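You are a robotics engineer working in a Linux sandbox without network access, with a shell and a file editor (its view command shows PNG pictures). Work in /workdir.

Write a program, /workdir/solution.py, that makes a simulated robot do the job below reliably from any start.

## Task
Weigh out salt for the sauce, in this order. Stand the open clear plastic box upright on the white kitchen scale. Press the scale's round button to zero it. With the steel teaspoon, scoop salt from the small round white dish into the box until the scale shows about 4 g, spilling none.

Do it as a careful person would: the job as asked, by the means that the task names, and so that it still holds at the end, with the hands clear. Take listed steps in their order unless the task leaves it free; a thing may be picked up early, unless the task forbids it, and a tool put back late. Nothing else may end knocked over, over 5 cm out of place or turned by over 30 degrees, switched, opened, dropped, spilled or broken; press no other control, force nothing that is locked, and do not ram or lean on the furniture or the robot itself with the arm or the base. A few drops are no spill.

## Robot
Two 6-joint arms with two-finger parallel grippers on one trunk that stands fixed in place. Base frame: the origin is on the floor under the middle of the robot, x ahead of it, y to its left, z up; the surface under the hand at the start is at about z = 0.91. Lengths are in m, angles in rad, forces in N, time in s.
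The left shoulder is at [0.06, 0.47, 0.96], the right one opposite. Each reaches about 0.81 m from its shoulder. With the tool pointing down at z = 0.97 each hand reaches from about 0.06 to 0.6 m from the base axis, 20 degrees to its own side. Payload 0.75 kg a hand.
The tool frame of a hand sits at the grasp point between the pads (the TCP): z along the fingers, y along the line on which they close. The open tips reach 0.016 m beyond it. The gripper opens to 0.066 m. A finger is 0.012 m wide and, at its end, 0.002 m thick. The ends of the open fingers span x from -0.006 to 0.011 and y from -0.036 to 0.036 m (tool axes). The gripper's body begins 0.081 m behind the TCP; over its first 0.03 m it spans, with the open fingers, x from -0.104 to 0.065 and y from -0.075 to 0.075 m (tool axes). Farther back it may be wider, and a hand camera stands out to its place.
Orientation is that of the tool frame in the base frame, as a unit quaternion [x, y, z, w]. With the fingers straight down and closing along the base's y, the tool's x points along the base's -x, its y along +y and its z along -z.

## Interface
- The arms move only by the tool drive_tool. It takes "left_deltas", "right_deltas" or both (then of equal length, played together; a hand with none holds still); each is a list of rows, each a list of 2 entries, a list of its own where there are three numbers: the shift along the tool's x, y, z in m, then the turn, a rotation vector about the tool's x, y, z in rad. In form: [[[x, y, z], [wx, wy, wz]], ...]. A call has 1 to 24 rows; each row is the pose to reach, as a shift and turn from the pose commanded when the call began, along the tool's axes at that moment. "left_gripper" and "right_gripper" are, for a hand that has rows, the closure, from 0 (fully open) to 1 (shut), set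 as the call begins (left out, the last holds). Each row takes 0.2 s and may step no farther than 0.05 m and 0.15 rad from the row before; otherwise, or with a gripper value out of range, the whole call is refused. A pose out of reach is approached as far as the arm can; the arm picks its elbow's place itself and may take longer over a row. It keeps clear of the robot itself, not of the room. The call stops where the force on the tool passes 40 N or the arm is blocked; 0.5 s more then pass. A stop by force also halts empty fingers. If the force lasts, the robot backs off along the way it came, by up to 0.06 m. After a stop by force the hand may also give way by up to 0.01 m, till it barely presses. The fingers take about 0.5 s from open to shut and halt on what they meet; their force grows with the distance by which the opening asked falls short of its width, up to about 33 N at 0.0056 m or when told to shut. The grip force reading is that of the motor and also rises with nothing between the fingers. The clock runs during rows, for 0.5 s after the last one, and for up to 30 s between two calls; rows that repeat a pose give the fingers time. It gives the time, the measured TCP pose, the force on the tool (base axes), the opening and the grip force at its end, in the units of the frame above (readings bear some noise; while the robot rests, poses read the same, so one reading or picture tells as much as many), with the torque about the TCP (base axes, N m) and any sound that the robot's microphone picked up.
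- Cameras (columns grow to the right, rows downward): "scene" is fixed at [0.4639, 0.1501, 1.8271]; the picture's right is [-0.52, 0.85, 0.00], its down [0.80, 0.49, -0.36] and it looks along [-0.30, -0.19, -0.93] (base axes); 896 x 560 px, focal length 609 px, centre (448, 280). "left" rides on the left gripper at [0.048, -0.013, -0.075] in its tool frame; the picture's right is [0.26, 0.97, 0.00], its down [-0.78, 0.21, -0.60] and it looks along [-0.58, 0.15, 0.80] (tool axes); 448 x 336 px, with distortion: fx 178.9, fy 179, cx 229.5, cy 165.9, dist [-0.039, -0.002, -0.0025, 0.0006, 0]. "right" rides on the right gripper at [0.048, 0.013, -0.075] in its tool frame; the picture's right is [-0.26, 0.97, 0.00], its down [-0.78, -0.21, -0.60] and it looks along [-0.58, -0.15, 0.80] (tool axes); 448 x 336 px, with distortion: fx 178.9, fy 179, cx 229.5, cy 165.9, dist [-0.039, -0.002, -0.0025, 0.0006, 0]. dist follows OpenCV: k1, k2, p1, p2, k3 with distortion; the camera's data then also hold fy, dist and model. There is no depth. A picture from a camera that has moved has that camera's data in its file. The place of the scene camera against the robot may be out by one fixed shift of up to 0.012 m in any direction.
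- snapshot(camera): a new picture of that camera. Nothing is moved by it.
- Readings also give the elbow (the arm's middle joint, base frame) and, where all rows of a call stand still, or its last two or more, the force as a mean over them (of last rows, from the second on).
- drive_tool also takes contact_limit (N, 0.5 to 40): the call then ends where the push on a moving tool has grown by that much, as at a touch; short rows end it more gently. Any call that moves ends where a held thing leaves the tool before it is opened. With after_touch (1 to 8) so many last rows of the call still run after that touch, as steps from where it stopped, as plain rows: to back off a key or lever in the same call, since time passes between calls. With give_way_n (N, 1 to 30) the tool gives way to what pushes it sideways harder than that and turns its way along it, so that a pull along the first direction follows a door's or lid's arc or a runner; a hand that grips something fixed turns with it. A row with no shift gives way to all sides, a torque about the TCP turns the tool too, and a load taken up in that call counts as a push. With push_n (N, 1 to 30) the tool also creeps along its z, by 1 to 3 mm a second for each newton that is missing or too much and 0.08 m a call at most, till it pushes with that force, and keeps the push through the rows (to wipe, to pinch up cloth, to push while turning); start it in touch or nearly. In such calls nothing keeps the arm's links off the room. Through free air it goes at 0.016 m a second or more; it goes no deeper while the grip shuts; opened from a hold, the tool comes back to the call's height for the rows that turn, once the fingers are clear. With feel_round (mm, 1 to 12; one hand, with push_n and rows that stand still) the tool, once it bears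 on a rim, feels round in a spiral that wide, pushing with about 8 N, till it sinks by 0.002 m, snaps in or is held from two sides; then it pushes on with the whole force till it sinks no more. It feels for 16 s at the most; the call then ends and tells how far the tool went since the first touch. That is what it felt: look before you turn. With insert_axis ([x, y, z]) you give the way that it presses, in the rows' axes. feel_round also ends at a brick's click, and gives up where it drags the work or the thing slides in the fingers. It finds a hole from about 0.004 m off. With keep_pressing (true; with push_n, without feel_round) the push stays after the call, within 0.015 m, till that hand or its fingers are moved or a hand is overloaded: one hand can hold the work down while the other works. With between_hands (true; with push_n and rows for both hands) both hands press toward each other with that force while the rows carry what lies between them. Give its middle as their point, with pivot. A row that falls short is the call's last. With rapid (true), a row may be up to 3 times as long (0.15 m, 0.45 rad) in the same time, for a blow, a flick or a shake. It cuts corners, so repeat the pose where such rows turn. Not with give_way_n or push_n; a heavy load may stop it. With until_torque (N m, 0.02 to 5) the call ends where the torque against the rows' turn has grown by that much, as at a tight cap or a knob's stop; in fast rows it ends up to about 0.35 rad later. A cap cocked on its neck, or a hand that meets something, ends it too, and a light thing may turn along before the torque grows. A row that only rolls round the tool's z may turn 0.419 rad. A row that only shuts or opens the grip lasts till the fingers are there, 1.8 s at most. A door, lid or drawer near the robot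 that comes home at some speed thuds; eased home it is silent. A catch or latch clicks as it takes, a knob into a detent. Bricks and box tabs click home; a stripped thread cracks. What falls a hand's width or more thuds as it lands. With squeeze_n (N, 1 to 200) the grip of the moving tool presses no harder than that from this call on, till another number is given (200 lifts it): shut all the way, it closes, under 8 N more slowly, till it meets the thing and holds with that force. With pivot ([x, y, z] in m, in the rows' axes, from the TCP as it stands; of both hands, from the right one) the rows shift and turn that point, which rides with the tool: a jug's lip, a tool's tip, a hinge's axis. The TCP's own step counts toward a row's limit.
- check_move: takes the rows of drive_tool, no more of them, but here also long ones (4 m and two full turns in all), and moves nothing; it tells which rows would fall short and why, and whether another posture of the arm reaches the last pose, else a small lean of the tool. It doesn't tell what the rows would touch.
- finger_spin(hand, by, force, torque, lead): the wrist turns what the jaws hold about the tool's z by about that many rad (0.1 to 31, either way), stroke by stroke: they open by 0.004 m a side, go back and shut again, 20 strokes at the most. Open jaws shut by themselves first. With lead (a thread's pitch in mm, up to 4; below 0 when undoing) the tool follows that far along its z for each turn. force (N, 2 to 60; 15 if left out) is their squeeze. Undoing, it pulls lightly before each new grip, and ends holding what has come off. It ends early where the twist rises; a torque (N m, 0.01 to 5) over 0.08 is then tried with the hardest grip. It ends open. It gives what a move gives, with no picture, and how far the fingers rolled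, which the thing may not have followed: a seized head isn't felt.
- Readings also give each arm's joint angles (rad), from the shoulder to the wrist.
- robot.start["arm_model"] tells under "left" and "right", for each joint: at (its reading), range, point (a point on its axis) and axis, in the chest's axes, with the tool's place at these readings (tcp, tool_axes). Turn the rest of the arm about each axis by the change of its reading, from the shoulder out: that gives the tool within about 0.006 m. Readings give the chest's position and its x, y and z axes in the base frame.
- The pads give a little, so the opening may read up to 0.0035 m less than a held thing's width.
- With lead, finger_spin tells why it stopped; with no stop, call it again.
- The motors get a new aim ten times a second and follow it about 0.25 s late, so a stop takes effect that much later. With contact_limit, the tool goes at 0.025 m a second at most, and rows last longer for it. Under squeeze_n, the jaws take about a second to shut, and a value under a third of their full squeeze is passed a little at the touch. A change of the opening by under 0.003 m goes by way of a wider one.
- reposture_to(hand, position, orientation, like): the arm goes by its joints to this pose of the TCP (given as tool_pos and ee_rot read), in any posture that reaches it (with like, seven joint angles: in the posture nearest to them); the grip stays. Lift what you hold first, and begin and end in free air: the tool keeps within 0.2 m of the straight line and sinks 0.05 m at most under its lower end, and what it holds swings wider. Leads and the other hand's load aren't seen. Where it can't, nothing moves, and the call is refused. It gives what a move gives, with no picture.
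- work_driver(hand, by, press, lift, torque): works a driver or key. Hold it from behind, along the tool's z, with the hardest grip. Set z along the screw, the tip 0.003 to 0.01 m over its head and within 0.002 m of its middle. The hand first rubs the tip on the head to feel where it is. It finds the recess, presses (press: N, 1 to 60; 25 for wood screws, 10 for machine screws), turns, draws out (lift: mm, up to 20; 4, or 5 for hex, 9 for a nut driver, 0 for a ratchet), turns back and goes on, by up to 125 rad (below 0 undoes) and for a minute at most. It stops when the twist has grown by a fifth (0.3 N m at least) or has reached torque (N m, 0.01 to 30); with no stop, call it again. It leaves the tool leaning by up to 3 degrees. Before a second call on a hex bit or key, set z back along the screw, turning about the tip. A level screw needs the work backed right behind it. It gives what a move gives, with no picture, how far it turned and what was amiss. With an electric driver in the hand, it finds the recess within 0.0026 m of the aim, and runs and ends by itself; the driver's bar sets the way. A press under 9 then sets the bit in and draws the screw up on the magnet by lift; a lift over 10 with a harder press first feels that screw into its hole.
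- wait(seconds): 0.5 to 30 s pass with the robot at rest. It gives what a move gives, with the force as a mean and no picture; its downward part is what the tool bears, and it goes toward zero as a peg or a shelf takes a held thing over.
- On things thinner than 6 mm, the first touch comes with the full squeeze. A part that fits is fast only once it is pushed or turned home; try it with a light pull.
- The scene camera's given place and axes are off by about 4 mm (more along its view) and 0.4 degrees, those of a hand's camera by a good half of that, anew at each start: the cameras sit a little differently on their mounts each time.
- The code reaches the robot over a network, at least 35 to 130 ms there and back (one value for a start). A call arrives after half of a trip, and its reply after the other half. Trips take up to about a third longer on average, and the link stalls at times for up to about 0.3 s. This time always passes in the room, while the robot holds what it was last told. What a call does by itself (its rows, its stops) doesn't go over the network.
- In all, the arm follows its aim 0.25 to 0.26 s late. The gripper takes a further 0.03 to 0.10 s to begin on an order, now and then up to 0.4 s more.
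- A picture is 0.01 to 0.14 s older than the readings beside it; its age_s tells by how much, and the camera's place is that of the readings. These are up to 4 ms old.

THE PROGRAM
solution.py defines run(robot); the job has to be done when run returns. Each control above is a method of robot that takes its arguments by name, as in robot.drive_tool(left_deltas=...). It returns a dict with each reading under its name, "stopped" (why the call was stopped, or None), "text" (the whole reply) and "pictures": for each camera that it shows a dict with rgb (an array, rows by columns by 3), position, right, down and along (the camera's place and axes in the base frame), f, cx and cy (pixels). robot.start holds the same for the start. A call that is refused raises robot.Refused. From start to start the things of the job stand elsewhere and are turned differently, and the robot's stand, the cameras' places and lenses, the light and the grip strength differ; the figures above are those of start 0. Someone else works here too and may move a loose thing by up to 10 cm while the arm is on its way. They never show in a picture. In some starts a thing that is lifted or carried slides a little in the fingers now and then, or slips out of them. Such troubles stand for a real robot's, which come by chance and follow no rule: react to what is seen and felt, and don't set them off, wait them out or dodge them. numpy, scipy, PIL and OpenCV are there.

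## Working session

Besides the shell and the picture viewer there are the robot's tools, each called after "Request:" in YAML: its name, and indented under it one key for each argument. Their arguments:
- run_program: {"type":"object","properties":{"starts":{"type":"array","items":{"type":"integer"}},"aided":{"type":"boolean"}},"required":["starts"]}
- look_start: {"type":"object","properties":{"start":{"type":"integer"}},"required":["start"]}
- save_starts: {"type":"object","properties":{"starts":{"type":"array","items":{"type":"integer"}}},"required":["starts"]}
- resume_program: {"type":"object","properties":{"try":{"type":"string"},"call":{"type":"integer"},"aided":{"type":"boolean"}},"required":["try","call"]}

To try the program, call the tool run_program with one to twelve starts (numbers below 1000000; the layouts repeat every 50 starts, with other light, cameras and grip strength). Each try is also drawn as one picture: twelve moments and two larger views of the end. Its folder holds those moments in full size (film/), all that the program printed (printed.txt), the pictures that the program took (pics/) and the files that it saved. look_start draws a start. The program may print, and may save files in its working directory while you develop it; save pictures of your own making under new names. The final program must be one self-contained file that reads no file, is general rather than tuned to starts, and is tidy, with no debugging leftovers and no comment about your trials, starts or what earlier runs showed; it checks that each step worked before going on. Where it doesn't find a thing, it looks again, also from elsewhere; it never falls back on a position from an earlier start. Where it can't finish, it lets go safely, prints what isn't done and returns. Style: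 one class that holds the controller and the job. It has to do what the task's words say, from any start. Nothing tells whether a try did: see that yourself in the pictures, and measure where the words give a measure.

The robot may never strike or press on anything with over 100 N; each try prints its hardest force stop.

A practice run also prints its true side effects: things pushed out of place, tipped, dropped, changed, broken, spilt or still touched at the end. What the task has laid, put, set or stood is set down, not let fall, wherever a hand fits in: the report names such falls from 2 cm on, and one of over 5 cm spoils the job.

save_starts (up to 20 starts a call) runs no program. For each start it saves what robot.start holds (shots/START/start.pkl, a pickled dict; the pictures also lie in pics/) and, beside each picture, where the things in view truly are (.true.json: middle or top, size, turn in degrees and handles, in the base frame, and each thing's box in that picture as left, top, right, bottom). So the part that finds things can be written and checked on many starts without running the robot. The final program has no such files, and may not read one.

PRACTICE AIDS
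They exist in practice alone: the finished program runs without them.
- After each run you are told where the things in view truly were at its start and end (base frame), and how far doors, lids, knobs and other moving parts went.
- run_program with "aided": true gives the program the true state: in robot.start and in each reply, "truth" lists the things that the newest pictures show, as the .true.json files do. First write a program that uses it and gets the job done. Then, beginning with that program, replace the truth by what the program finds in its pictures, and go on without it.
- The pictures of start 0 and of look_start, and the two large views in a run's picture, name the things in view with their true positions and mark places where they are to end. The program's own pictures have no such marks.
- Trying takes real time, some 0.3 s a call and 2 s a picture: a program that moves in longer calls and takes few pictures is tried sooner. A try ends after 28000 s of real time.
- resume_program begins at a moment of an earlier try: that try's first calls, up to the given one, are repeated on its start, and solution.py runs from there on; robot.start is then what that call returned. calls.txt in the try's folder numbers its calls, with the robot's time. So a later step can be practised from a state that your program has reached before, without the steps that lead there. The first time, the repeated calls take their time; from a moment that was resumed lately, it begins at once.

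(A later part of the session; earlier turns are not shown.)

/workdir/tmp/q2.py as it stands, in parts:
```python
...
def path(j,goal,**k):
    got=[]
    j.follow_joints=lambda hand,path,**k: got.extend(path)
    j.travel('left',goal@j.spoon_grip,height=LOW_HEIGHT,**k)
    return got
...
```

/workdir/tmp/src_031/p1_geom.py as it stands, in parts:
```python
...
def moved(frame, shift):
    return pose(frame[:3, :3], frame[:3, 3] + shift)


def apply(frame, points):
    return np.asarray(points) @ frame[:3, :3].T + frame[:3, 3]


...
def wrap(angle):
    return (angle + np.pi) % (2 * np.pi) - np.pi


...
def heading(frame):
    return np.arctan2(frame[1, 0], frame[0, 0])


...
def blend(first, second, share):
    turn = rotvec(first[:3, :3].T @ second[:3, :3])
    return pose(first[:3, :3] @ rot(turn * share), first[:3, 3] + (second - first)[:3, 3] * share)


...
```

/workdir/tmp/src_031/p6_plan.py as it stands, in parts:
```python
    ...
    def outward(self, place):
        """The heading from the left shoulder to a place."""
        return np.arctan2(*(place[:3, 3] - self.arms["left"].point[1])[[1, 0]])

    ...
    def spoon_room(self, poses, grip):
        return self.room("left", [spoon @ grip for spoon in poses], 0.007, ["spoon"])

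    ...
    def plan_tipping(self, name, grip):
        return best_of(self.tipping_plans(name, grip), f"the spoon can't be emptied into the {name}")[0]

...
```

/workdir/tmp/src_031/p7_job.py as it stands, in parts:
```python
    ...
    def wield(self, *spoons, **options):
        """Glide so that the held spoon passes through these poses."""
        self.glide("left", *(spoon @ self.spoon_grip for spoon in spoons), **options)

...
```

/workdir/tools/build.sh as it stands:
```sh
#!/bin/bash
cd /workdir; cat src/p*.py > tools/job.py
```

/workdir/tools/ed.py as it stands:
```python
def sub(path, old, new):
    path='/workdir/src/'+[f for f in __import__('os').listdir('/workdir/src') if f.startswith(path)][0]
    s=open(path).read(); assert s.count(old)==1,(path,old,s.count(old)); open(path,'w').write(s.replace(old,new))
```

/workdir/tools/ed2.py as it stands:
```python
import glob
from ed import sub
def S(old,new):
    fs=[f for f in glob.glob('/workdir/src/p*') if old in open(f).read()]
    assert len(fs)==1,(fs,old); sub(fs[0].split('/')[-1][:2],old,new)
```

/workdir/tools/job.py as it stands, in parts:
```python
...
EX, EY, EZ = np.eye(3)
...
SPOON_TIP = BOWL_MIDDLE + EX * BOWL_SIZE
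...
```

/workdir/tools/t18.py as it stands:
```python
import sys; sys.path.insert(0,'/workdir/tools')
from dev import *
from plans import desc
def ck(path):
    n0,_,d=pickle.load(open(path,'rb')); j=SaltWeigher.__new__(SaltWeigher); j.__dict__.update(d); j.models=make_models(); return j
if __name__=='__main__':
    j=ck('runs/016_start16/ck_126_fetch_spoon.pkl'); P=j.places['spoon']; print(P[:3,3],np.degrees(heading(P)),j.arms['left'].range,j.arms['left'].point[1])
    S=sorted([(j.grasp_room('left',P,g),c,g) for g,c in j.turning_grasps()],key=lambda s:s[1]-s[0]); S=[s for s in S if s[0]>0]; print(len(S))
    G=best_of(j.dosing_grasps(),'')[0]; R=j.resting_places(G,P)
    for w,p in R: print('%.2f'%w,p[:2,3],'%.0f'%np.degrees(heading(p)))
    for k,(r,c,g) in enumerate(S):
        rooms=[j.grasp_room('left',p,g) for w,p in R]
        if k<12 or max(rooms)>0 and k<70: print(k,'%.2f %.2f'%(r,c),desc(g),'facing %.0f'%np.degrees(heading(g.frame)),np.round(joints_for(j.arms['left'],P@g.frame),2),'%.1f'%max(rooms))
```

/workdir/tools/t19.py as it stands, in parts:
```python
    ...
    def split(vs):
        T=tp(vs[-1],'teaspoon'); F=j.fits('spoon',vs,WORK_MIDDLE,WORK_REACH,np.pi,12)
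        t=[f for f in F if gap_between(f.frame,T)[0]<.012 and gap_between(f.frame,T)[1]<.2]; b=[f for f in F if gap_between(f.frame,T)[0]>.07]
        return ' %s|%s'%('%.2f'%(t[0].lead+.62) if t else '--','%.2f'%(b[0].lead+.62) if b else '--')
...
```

View /workdir/tmp/a.png

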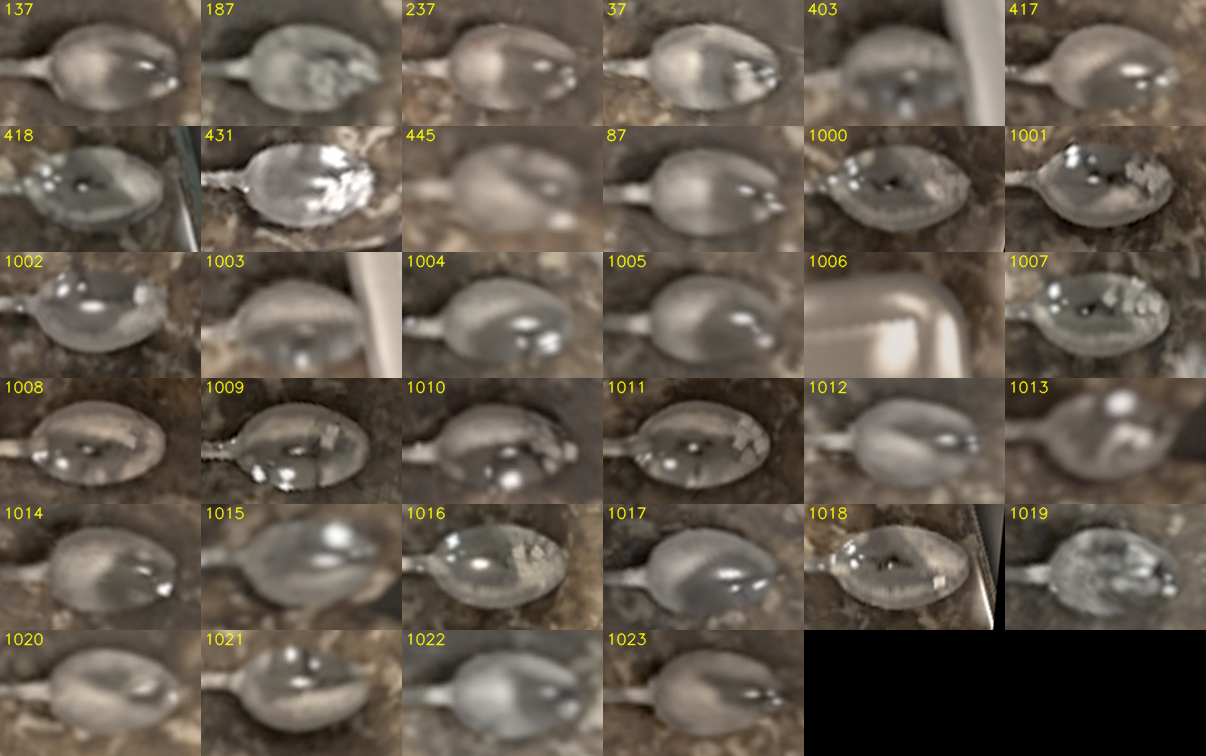

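```bash
cd /workdir; python3 - <<'E'
import sys; sys.path.insert(0,'/workdir/tools')
from ed2 import S
S('''            off_the_heap = [moved(spoon, EZ * 0.01) for spoon in (poses[-1], poses[3])]
            self.wield(*poses[1:4], poses[-1], *off_the_heap, poses[0], speed=0.03, spin=0.3)
''','''            lifted = [moved(spoon, EZ * 0.01) for spoon in poses]       # off the heap
            farther = [blend(*lifted[-2:], share) for share in (2, 3, 3.5)]
            farther = [spoon for spoon in farther if self.spoon_room([spoon], self.spoon_grip) > 0.4][-1:]
            self.wield(*poses[1:4], poses[-1], lifted[-1], *farther, lifted[3], poses[0], speed=0.03, spin=0.3)
''')
E
tools/build.sh
cat > tmp/q5.py <<'E'
import sys,glob; sys.path.insert(0,'/workdir/tools')
from t18 import *
for run in sorted(glob.glob('runs/03[01]*')+glob.glob('runs/028*')):
    c=sorted(glob.glob(run+'/ck_*_add_salt.pkl'),key=lambda p:int(p.split('ck_')[1].split('_')[0]))[-1]
    j=ck(c)
    if not j.arms['left'].held: continue
    poses=j.plan_tipping('dish',j.spoon_grip); lifted=[moved(s,EZ*.01) for s in poses]
    S=poses[-1]; F=[blend(*lifted[-2:],s) for s in (1,2,3,3.5)]
    print(c[5:],j.spoon_loaded,'pitch %.0f side %.0f low %.0f aside %.2f'%(-np.degrees(np.arcsin(S[2,0])),np.sign(S[2,1]),1e3*(apply(S,SPOON_TIP)[2]-.91),wrap(j.outward(j.places['dish'])-heading(S))),['%.1f'%j.spoon_room([f],j.spoon_grip) for f in F],'tip off %.1f'%(1e3*norm(apply(F[-1],SPOON_TIP)-apply(F[0],SPOON_TIP))))
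E
python3 tmp/q5.py
```

```text
028_start137/ck_328_add_salt.pkl True pitch 32 side -1 low 44 aside 0.30 ['1.0', '1.0', '1.0', '1.0'] tip off 1.3
028_start187/ck_259_add_salt.pkl True pitch 32 side 1 low 44 aside 0.45 ['1.0', '0.8', '0.8', '0.9'] tip off 1.3
028_start237/ck_228_add_salt.pkl True pitch 32 side -1 low 44 aside 0.30 ['1.0', '1.0', '1.0', '1.0'] tip off 1.3
028_start37/ck_245_add_salt.pkl True pitch 32 side 1 low 44 aside 0.45 ['1.0', '1.0', '1.0', '1.0'] tip off 1.3
028_start403/ck_290_add_salt.pkl True pitch 32 side -1 low 44 aside 0.45 ['1.0', '1.0', '1.0', '1.0'] tip off 1.3
028_start417/ck_293_add_salt.pkl True pitch 32 side 1 low 44 aside 0.30 ['1.0', '1.0', '1.0', '1.0'] tip off 1.3
028_start418/ck_303_add_salt.pkl True pitch 32 side -1 low 44 aside 0.30 ['1.0', '1.0', '1.0', '1.0'] tip off 1.3
028_start431/ck_230_add_salt.pkl True pitch 32 side 1 low 44 aside 0.45 ['1.0', '1.0', '1.0', '1.0'] tip off 1.3
028_start445/ck_213_add_salt.pkl False pitch 32 side -1 low 44 aside 0.45 ['1.0', '1.0', '1.0', '1.0'] tip off 1.3
028_start87/ck_187_add_salt.pkl True pitch 32 side -1 low 44 aside 0.45 ['1.0', '1.0', '1.0', '1.0'] tip off 1.3
030_start1000/ck_372_add_salt.pkl True pitch 32 side -1 low 44 aside 0.45 ['1.0', '1.0', '1.0', '1.0'] tip off 1.3
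030_start1001/ck_299_add_salt.pkl True pitch 32 side -1 low 44 aside 0.45 ['1.0', '1.0', '1.0', '1.0'] tip off 1.3
030_start1002/ck_262_add_salt.pkl True pitch 32 side -1 low 44 aside 0.45 ['1.0', '1.0', '1.0', '1.0'] tip off 1.3
030_start1003/ck_274_add_salt.pkl True pitch 32 side -1 low 44 aside 0.45 ['1.0', '1.0', '1.0', '1.0'] tip off 1.3
030_start1004/ck_215_add_salt.pkl True pitch 32 side -1 low 44 aside 0.45 ['1.0', '1.0', '1.0', '1.0'] tip off 1.3
030_start1005/ck_206_add_salt.pkl False pitch 32 side -1 low 44 aside 0.45 ['1.0', '1.0', '1.0', '1.0'] tip off 1.3
030_start1007/ck_297_add_salt.pkl True pitch 32 side -1 low 44 aside 0.45 ['1.0', '1.0', '1.0', '1.0'] tip off 1.3
030_start1008/ck_345_add_salt.pkl True pitch 32 side -1 low 44 aside 0.45 ['1.0', '1.0', '1.0', '1.0'] tip off 1.3
030_start1009/ck_234_add_salt.pkl True pitch 32 side -1 low 44 aside 0.45 ['1.0', '1.0', '1.0', '1.0'] tip off 1.3
030_start1010/ck_398_add_salt.pkl True pitch 32 side -1 low 44 aside 0.45 ['1.0', '1.0', '1.0', '1.0'] tip off 1.3
030_start1011/ck_250_add_salt.pkl True pitch 32 side -1 low 44 aside 0.45 ['1.0', '1.0', '1.0', '1.0'] tip off 1.3
031_start1012/ck_224_add_salt.pkl True pitch 32 side -1 low 44 aside 0.45 ['1.0', '1.0', '1.0', '1.0'] tip off 1.3
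031_start1013/ck_226_add_salt.pkl True pitch 32 side -1 low 44 aside 0.45 ['1.0', '1.0', '1.0', '1.0'] tip off 1.3
031_start1014/ck_226_add_salt.pkl True pitch 32 side -1 low 44 aside 0.45 ['1.0', '1.0', '1.0', '1.0'] tip off 1.3
031_start1015/ck_272_add_salt.pkl True pitch 32 side -1 low 44 aside 0.45 ['1.0', '1.0', '1.0', '1.0'] tip off 1.3
031_start1016/ck_369_add_salt.pkl True pitch 32 side -1 low 44 aside 0.45 ['1.0', '1.0', '1.0', '1.0'] tip off 1.3
031_start1017/ck_268_add_salt.pkl True pitch 32 side 1 low 44 aside 0.45 ['0.9', '0.7', '0.7', '0.7'] tip off 1.3
031_start1018/ck_214_add_salt.pkl True pitch 32 side 1 low 44 aside 0.45 ['0.9', '0.8', '0.8', '0.9'] tip off 1.3
031_start1019/ck_224_add_salt.pkl True pitch 32 side -1 low 44 aside 0.45 ['1.0', '1.0', '1.0', '1.0'] tip off 1.3
031_start1020/ck_190_add_salt.pkl True pitch 32 side -1 low 44 aside 0.45 ['0.9', '1.0', '1.0', '1.0'] tip off 1.3
031_start1021/ck_251_add_salt.pkl True pitch 32 side -1 low 44 aside 0.45 ['1.0', '1.0', '1.0', '1.0'] tip off 1.3
031_start1022/ck_249_add_salt.pkl True pitch 32 side -1 low 44 aside 0.45 ['1.0', '1.0', '1.0', '1.0'] tip off 1.3
031_start1023/ck_302_add_salt.pkl True pitch 32 side -1 low 44 aside 0.45 ['1.0', '1.0', '1.0', '1.0'] tip off 1.3
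```

```bash
cd /workdir; tools/build.sh; awk 'length>110' tools/job.py; wc -l tools/job.py; cat tools/wrapper.py; ls src runs | tail -60
```

```text
            self.wield(*poses[1:4], poses[-1], lifted[-1], *farther, lifted[3], poses[0], speed=0.03, spin=0.3)
1608 tools/job.py
import sys; sys.path.insert(0,'/workdir/tools')
from dev import *
def run(robot):
    j=Job(robot)
    try: j.run()
    finally: j.save()
026_start37
026_start38
026_start39
026_start40
026_start41
026_start42
026_start43
026_start44
026_start45
026_start46
027_start137
027_start187
027_start37
027_start45
027_start87
028_start137
028_start187
028_start237
028_start37
028_start403
028_start417
028_start418
028_start431
028_start445
028_start87
029_start87
030_start1000
030_start1001
030_start1002
030_start1003
030_start1004
030_start1005
030_start1006
030_start1007
030_start1008
030_start1009
030_start1010
030_start1011
031_start1012
031_start1013
031_start1014
031_start1015
031_start1016
031_start1017
031_start1018
031_start1019
031_start1020
031_start1021
031_start1022
031_start1023

src:
p0_head.py
p1_geom.py
p2_cam.py
p3_misc.py
p4_find.py
p5_ctl.py
p6_plan.py
p7_job.py
```

```bash
cd /workdir; sed -n 1,420p tools/job.py
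```

```text
"""Weigh about 4 g of salt into the clear box on the kitchen scale.

The arms' readings are several degrees off, so every hand picture is matched
against the scene picture on the counter's speckled top, and the joint offsets
and camera mounts are fitted to these matches. All poses below are true poses
in the base frame, as 4 x 4 matrices.
"""
from contextlib import suppress
from itertools import product
from types import SimpleNamespace as Record

import cv2
import numpy as np
from numpy.linalg import inv, norm
from scipy.optimize import least_squares, minimize
from scipy.spatial.transform import Rotation

HANDS = ("left", "right")
OTHER = {"left": "right", "right": "left"}
JOINTS = [0, 1, 3, 4, 5, 6]            # the readings that belong to real joints
EX, EY, EZ = np.eye(3)
COUNTER = 0.91
WORK_MIDDLE = np.c_[np.eye(4)[:, :3], [0.47, 0.0, COUNTER, 1.0]]
WORK_REACH, MAP_STEP = np.array([0.27, 0.42]), 0.002

# How far each joint stays behind its aim when it rises (row 0) or falls (row 1).
FRICTION_LAG = np.radians([[-0.2, -0.6, -0.3, -0.1, -0.15, -0.3],
                           [0.0, 1.2, 0.45, 0.3, 0.35, 0.05]])
# Expected size of the errors: joint offsets, camera mount, arm's foot; scene camera.
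ARM_SPREAD = np.r_[[0.03, 0.03, 0.03, 0.05, 0.05, 0.05], [0.002] * 3, [0.003] * 3,
                   [0.001] * 3, [0.001] * 3]
SCENE_SPREAD = np.r_[[0.008] * 3, [0.006] * 3]
KEPT_FIRST, KEPT_LAST = 6, 10          # pictures whose matches stay in the fit

ROW_TIME = 0.2
FULL_OPENING, BOX_OPENING = 0.066, 0.030
EMPTY_GAP = 0.0007                     # shut fingers that read less hold nothing
EDGEWISE_GAP = 0.004                   # a spoon that reads less has twisted onto its side
SAFE_HEIGHT = COUNTER + 0.11           # above everything that belongs to the job
TRAVEL_ROOM = 0.035                    # kept between a travelling hand and the things
LOW_HEIGHT = COUNTER + 0.045           # of a carried spoon, where nothing is in its way
AMPLE_ROOM = 0.7                       # a plan with more room than this is no better
BENT_ELBOW = 0.7                       # with a straighter elbow, friction reads as a large force
BOX_LIFT = 0.068                       # of the carried box over the counter
CARRY_HEIGHT = 0.120                   # of the spoon's tip over the counter
TARGET_GRAMS, LEAST_BOX_GRAMS = 4, 20
SCOOP_DEPTHS = (0.012, 0.013, 0.015)   # for one, two and more missing grams
# The left hand's poses for the survey (x, y, z, yaw, lean, roll); the right one mirrors them.
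SURVEY_POSES = [(0.33, 0.24, 1.10, 0.0, -0.25, 0.0), (0.36, 0.10, 1.09, -0.9, 0.1, 0.2),
                (0.44, 0.14, 1.09, -2.0, 0.0, 0.3), (0.47, 0.26, 1.09, -0.3, 0.2, -0.2),
                (0.45, 0.24, 1.08, 1.2, -0.1, -0.3), (0.36, 0.22, 1.08, -2.9, -0.2, 0.0)]
# The right hand's poses for reading the display (yaw, lean, x, y, z), in the scale's frame.
DISPLAY_POSES = [(0.15, 0.4, -0.100, -0.085, 0.090), (0.0, 0.4, -0.120, -0.090, 0.120),
                 (1.3, 0.45, -0.090, -0.075, 0.122)]

# The things: rounded rectangles in their own frames, whose origin lies under their middle.
SHAPES = {
    "scale": Record(half_x=0.110, half_y=0.085, corner=0.015, height=0.018),
    "box": Record(half_x=0.080, half_y=0.0445, corner=0.021, height=0.061, wall=0.008),
    "dish": Record(half_x=0.0445, half_y=0.0445, corner=0.0445, height=0.046, wall=0.0055),
    "spoon": Record(half_x=0.070, half_y=0.014, corner=0.014, height=0.014),
}
PAN = np.array([0.018, 0.0, 0.018])    # on the scale, whose x points away from the display
BUTTON = np.array([-0.086, -0.055, 0.021])
DISPLAY = np.array([-0.086, 0.0, 0.018])
# The spoon's x points to its bowl. The handle: x, half width, height.
HANDLE = np.array([[-0.070, 0.002, 0.002], [-0.066, 0.0044, 0.0018], [-0.055, 0.0047, 0.0018],
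                   [-0.040, 0.0044, 0.0033], [-0.020, 0.0036, 0.0068], [0.0, 0.0027, 0.0105],
                   [0.015, 0.0022, 0.0127], [0.024, 0.0026, 0.0112]])
HANDLE_PINCH = -0.026                  # where it is best held
HANDLE_TAPER = 0.07                    # width gained per length, toward the end
HANDLE_LEVER = 0.064                   # how far the hand sees the end move per radian of dip
BOWL_MIDDLE = np.array([0.0475, 0.0, 0.0098])
BOWL_SIZE = np.array([0.0225, 0.0145, 0.0095])
SPOON_TIP = BOWL_MIDDLE + EX * BOWL_SIZE
SALT_LEVEL = 0.028
# A stroke through the salt: the tip's way past the dish's middle, its height over the salt,
# the share of the stroke's depth by which it sinks, and the spoon's pitch in degrees.
STROKE = np.array([[-0.002, 0.004, 0.0, 40], [0.007, 0.0, 0.7, 40], [0.016, 0.0, 1.0, 38],
                   [0.025, 0.0, 1.0, 32], [0.029, 0.0, 0.66, 25], [0.030, 0.003, 0.0, 14],
                   [0.026, 0.029, 0.0, 0]])
# Emptying the spoon: the tip's place past the vessel's middle, the heights to which it may sink,
# and the ways it may roll (at the box, only away from the hand that reads the display).
TIPPING = {"box": (0.0, (0.04, 0.046, 0.054, 0.062, 0.07, 0.078), (-1,)),
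           "dish": (0.012, (0.044, 0.05), (-1, 1))}
FLAT_MOVES = np.diag([0.001, 0.001, 0, 0, 0, 0.015])[[0, 1, 5]]
FINGER_END = np.array([0.005, 0.0, 0.015])      # the middle of the fingers' end, in the tool's frame

# The display's characters as strokes; a point is a column and a row, in base 36.
GLYPHS = {
    "0": "40 61 73 86 87 7a 6c 4d 2c 1a 07 06 13 21 40",
    "1": "13 50 5d/1d 8d",
    "2": "03 11 40 71 83 76 29 0d 8d",
    "3": "03 11 40 71 83 75 46 36/46 77 89 7c 4d 1c 0a",
    "4": "7d 70 60 09 0a 9a",
    "5": "80 10 16 35 55 76 89 7c 4d 1c 0a",
    "6": "82 71 40 11 05 09 1c 4d 7c 89 76 45 16 08",
    "7": "00 80 55 39 3d",
    "8": "46 15 03 11 40 71 83 75 46 17 09 1c 4d 7c 89 77 46",
    "9": "0b 1c 4d 7c 88 84 71 40 11 04 17 48 77 85",
    "-": "59 89",
    "g": "83 8e 7h 4i 1h/86 64 33 15 08 1b 3d 6c 8a",
}


# ---------------------------------------------------------------- geometry

def rot(vector):
    return cv2.Rodrigues(np.asarray(vector, float))[0]


def rotvec(matrix):
    return Rotation.from_matrix(matrix).as_rotvec()


def pose(rotation=np.eye(3), position=(0, 0, 0)):
    result = np.eye(4)
    result[:3, :3], result[:3, 3] = rotation, position
    return result


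def small_pose(six):
    return pose(rot(six[3:]), six[:3])


def moved(frame, shift):
    return pose(frame[:3, :3], frame[:3, 3] + shift)


def apply(frame, points):
    return np.asarray(points) @ frame[:3, :3].T + frame[:3, 3]


def unit(vector):
    return np.asarray(vector) / norm(vector, axis=-1, keepdims=True)


def wrap(angle):
    return (angle + np.pi) % (2 * np.pi) - np.pi


def nearest_rotation(matrix):
    u, _, v = np.linalg.svd(matrix)
    return u @ v


def angle_about(axis, first, second):
    """The turn about the axis that brings the first vector over the second."""
    across = first @ second - (axis @ first) * (axis @ second)
    return np.arctan2(axis @ np.cross(first, second), across)


def attitude(yaw, pitch=0.0, roll=0.0):
    """Axes whose x heads along yaw, dips by pitch and is rolled about itself."""
    return rot(EZ * yaw) @ rot(EY * pitch) @ rot(EX * roll)


def tool_down(yaw, lean=0.0, roll=0.0):
    """Tool axes: fingers down and leaning toward yaw, the way the hand camera looks."""
    return rot(EZ * yaw) @ rot(EX * roll) @ rot(-EY * lean) @ np.diag([-1.0, 1.0, -1.0])


def heading(frame):
    return np.arctan2(frame[1, 0], frame[0, 0])


def gap_between(first, second):
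    """Distance and angle between two poses."""
    return norm(first[:3, 3] - second[:3, 3]), norm(rotvec(first[:3, :3].T @ second[:3, :3]))


def blend(first, second, share):
    turn = rotvec(first[:3, :3].T @ second[:3, :3])
    return pose(first[:3, :3] @ rot(turn * share), first[:3, 3] + (second - first)[:3, 3] * share)


def forward(arm, joints):
    """The tool's pose by the maker's model."""
    frame = np.eye(4)
    for axis, point, angle in zip(arm.axis, arm.point, joints - arm.at):
        turn = rot(axis * angle)
        frame = frame @ pose(turn, point - turn @ point)
    return frame @ arm.home


def inverse(arm, frame):
    """The joints for a pose by the maker's model (elbow up), or None beyond reach."""
    shoulder, elbow, wrist = arm.point[[1, 2, 4]]
    upper, fore, axis = elbow - shoulder, wrist - elbow, arm.axis
    reach = apply(frame @ inv(arm.home), wrist) - shoulder
    bend = (reach @ reach - upper @ upper - fore @ fore) / (2 * norm(upper) * norm(fore))
    if abs(bend) > 1:
        return None
    a = angle_about(axis[0], upper + fore, reach)
    c = np.arccos(bend) - angle_about(axis[2], upper, fore)
    b = angle_about(axis[1], upper + rot(axis[2] * c) @ fore, rot(-axis[0] * a) @ reach)
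    rest = (rot(axis[0] * a) @ rot(axis[1] * b) @ rot(axis[2] * c)).T @ frame[:3, :3]
    fingers = arm.home[:3, 2]
    e = np.arccos(np.clip(unit(fore) @ rest[:, 2], -1, 1)) - angle_about(axis[4], fore, fingers)
    d = angle_about(axis[3], rot(axis[4] * e) @ fingers, rest[:, 2])
    f = angle_about(axis[5], arm.home[:3, 0], (rot(axis[3] * d) @ rot(axis[4] * e)).T @ rest[:, 0])
    return wrap(arm.at + [a, b, c, d, e, f])


def true_tool(arm, joints, errors=None):
    errors = arm.errors if errors is None else errors
    return small_pose(errors[12:]) @ forward(arm, joints + errors[:6])


def true_camera(arm, joints, errors=None):
    errors = arm.errors if errors is None else errors
    return true_tool(arm, joints, errors) @ small_pose(errors[6:12]) @ arm.mount


def joints_for(arm, frame, margin=0.05):
    """The readings at which the tool truly has this pose, or None if too near a limit."""
    joints = inverse(arm, inv(small_pose(arm.errors[12:])) @ frame)
    if joints is None:
        return None
    joints = joints - arm.errors[:6]
    return joints if joint_room(arm, joints) >= margin else None


def joint_room(arm, joints):
    """The angle to the nearest joint limit, the stretched elbow or the straight wrist."""
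    return min((joints - arm.range[:, 0]).min(), (arm.range[:, 1] - joints).min(),
               0.5 * (joints[2] - 0.3), joints[4] - 0.2)


# ----------------------------------------------------------------- cameras

def make_view(picture):
    axes = nearest_rotation(np.c_[picture["right"], picture["down"], picture["along"]])
    lens = np.array([[picture["f"], 0, picture["cx"] - 0.5],
                     [0, picture.get("fy", picture["f"]), picture["cy"] - 0.5], [0, 0, 1.0]])
    given = pose(axes, picture["position"])
    rgb = np.asarray(picture["rgb"], np.float32)
    return Record(rgb=rgb, given=given, frame=given, lens=lens, free=np.ones(rgb.shape[:2], np.float32),
                  dist=np.array(picture.get("dist", np.zeros(5)), float))


def project(view, points, frame=None):
    """Pixels of base-frame points; what is behind or far beside the lens falls outside."""
    frame = view.frame if frame is None else frame
    local = (np.asarray(points) - frame[:3, 3]) @ frame[:3, :3]
    depth = np.maximum(local[..., 2], 1e-4)
    x, y = local[..., 0] / depth, local[..., 1] / depth
    outside = (x * x + y * y > 4.5) | (depth < 0.005)
    r2 = np.minimum(x * x + y * y, 4.5)
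    k1, k2, p1, p2, k3 = view.dist
    radial = 1 + r2 * (k1 + r2 * (k2 + r2 * k3))
    bent = np.stack([x * radial + 2 * p1 * x * y + p2 * (r2 + 2 * x * x),
                     y * radial + 2 * p2 * x * y + p1 * (r2 + 2 * y * y)], -1)
    return np.where(outside[..., None], -1e3, bent * view.lens[[0, 1], [0, 1]] + view.lens[:2, 2])


def lens_rays(view, pixels):
    flat = cv2.undistortPointsIter(np.asarray(pixels, float).reshape(-1, 1, 2), view.lens, view.dist,
                                   None, None, (cv2.TERM_CRITERIA_COUNT, 20, 0)).reshape(-1, 2)
    return np.c_[flat, np.ones(len(flat))]


def on_plane(frame, rays, height):
    rays = rays @ frame[:3, :3].T
    return frame[:3, 3] + rays * ((height - frame[2, 3]) / rays[:, 2:])


def grid(frame, half_x, half_y, step):
    """Points that cover the frame's x-y plane, rows along its x."""
    x, y = (step * np.arange(-round(half / step), round(half / step) + 1) for half in (half_x, half_y))
    return apply(frame, np.stack(np.broadcast_arrays(x[:, None], y[None, :], 0.0), -1))


def sample(view, points, image=None):
    """The picture's values at base-frame points, and whether each is in free sight."""
    pixels = project(view, points).astype(np.float32)
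    flat = pixels.reshape(-1, pixels.shape[-2], 2)
    image = view.rgb if image is None else image
    values = cv2.remap(image, flat, None, cv2.INTER_LINEAR, borderMode=cv2.BORDER_REPLICATE)
    seen = cv2.remap(view.free, flat, None, cv2.INTER_LINEAR) > 0.99
    return values.reshape(pixels.shape[:-1] + image.shape[2:]), seen.reshape(pixels.shape[:-1])


def smooth(image, sigma, seen=None):
    if seen is None:
        return cv2.GaussianBlur(image, (0, 0), sigma)
    weight = seen.astype(np.float32)
    return smooth(image * weight, sigma) / (smooth(weight, sigma) + 1e-4)


def speckle(rgb, seen):
    """The fine texture, freed of light and shade, and its strength."""
    grey = np.log(rgb.mean(2) + 8)
    fine = smooth(grey, 1.0, seen) - smooth(grey, 4.0, seen)
    strength = np.sqrt(smooth(fine * fine, 7.0, seen))
    return (fine / (strength + 0.03) * seen).astype(np.float32), strength * seen


def match_counter(view, scene, search):
    """Pixels of a hand picture and the counter's points that the scene picture has for them."""
    step, half = 0.00125, 12
    height = view.frame[2, 3] - COUNTER
    span = min(2.0 * height + 0.03, 0.36)
    border = span + search * step
    points = grid(pose(position=[*view.frame[:2, 3], COUNTER]), border, border, step)
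    rgb, seen = sample(view, points)
    seen &= norm(points[..., :2] - view.frame[:2, 3], axis=-1) < span
    near, strength = speckle(rgb, seen)
    far, _ = speckle(*sample(scene, points))
    whole = cv2.erode(seen.astype(np.uint8), np.ones((2 * half + 1,) * 2)) > 0
    reach = half + search
    pairs = []
    for i in range(reach, len(points) - reach, half):
        for j in range(reach, len(points) - reach, half):
            if not whole[i, j] or strength[i, j] < 0.03:
                continue
            score = cv2.matchTemplate(far[i - reach:i + reach + 1, j - reach:j + reach + 1],
                                      near[i - half:i + half + 1, j - half:j + half + 1],
                                      cv2.TM_CCOEFF_NORMED)
            a, b = np.unravel_index(score.argmax(), score.shape)
            if score[a, b] > 0.5 and 0 < a < 2 * search and 0 < b < 2 * search:
                shift = [a - search + summit(score[a - 1:a + 2, b]),
                         b - search + summit(score[a, b - 1:b + 2]), 0]
                pairs.append([points[i, j], points[i, j] + step * np.array(shift)])
    if len(pairs) < 15:
        return None
    pairs = np.array(pairs)
    _, agree = cv2.findHomography(pairs[:, 0, :2] / step, pairs[:, 1, :2] / step, cv2.RANSAC,
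                                  2.0 if search > 10 else 0.9, maxIters=4000)
    pairs = pairs[agree.ravel() > 0]
    return (project(view, pairs[:, 0]), pairs[:, 1]) if len(pairs) >= 15 else None


def summit(three):
    """Where a parabola through three samples peaks, from the middle one."""
    return 0.5 * (three[0] - three[2]) / (three[0] - 2 * three[1] + three[2] - 1e-9)


def fit_camera(view, pixels, points, spread):
    """The camera's pose that fits the matches, held near its present one."""
    def misfit(six):
        errors = project(view, points, view.frame @ small_pose(six * spread)) - pixels
        return np.r_[errors.ravel() / 0.5, six]
    return view.frame @ small_pose(least_squares(misfit, np.zeros(6), loss="soft_l1").x * spread)


# ------------------------------------------------------------------ shapes

def eased(distance, angle, speed, spin):
    """Shares of a move, one for each row, slow at both ends."""
    count = int(max(distance / speed, angle / spin) / ROW_TIME) + 1
    shares = np.arange(1, count + 1) / count
    return shares - 0.5 * np.sin(2 * np.pi * shares) / (2 * np.pi)


def joint_steps(start, end, longest=0.1):
    """Joint readings on the straight way to the end, one for each row."""
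    count = int(np.abs((end - start) * [1.5, 1.5, 1.5, 1, 1, 1]).max() / longest) + 1
    return np.linspace(start, end, count + 1)[1:]


def best_of(plans, complaint):
    """The plan that is worth most, without the worth that leads it."""
    if not plans:
        raise RuntimeError(complaint)
    return max(plans, key=lambda plan: plan[0])[1:]


def outline_distance(points, shape):
    """Signed distance, seen from above, from a rounded rectangle (negative inside)."""
    beyond = np.abs(points[..., :2]) - (np.array([shape.half_x, shape.half_y]) - shape.corner)
    return norm(np.maximum(beyond, 0), axis=-1) + np.minimum(beyond.max(-1), 0) - shape.corner


def block(near, far, spacing=0.015):
    """Points in a tapered block between two cuts, each (z, x from, x to, y from, y to)."""
    cuts = np.linspace(near, far, int(abs(near[0] - far[0]) / spacing) + 2)
    return np.array([[x, y, z] for z, x0, x1, y0, y1 in cuts
                     for x in np.linspace(x0, x1, int((x1 - x0) / spacing) + 2)
                     for y in np.linspace(y0, y1, int((y1 - y0) / spacing) + 2)])


FINGER = np.vstack([block((0.015, -0.001, 0.011, 0.0, 0.003), (-0.035, -0.025, 0.024, 0.004, 0.027)),
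                    block((-0.035, -0.025, 0.024, 0.004, 0.027), (-0.072, -0.042, 0.028, 0.007, 0.032))])
HAND_BODY = np.vstack([block((z0, *sides), (z1, *sides), 0.025) for z0, z1, *sides in [
    (-0.075, -0.12, -0.04, 0.028, -0.08, 0.08), (-0.08, -0.105, 0.035, 0.066, -0.028, 0.028),
    (-0.09, -0.15, -0.12, -0.05, -0.025, 0.025), (-0.12, -0.23, -0.04, 0.03, -0.04, 0.04)]])


def finger_points(opening):
    one = FINGER + EY * opening / 2
    return np.vstack([one, one * [1, -1, 1]])


def spoon_outline(on_handle, on_bowl):
    """Points round the spoon's edge, in the frame of the spoon lying on the counter."""
    x = np.linspace(HANDLE[0, 0], HANDLE[-1, 0], on_handle)
    side = np.c_[x, np.interp(x, HANDLE[:, 0], HANDLE[:, 1]), np.interp(x, HANDLE[:, 0], HANDLE[:, 2])]
    turn = np.linspace(2.75, -2.75, on_bowl)
    rim = BOWL_MIDDLE + np.c_[np.cos(turn), np.sin(turn), 0 * turn] * BOWL_SIZE
    return np.vstack([side, rim, side[::-1] * [1, -1, 1]])


def spoon_points():
    """The spoon's edge and the underside of its bowl."""
    edge = spoon_outline(12, 24)
    rim = edge[12:36] - BOWL_MIDDLE
    return np.vstack([edge] + [BOWL_MIDDLE + rim * share - EZ * BOWL_SIZE * (1 - share ** 2)
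                               for share in (0.0, 0.4, 0.7)])


def box_points():
    shape = SHAPES["box"]
    return np.vstack([rounded_outline(shape.half_x - inset, shape.half_y - inset, 0.015, height, 0.02)
                      for inset, height in ((0.0, shape.height), (0.009, 0.0))])


def lifted_box(place):
    """The box's pose over a place, at the height at which it is carried."""
    return moved(place, EZ * (COUNTER + BOX_LIFT - place[2, 3]))
```

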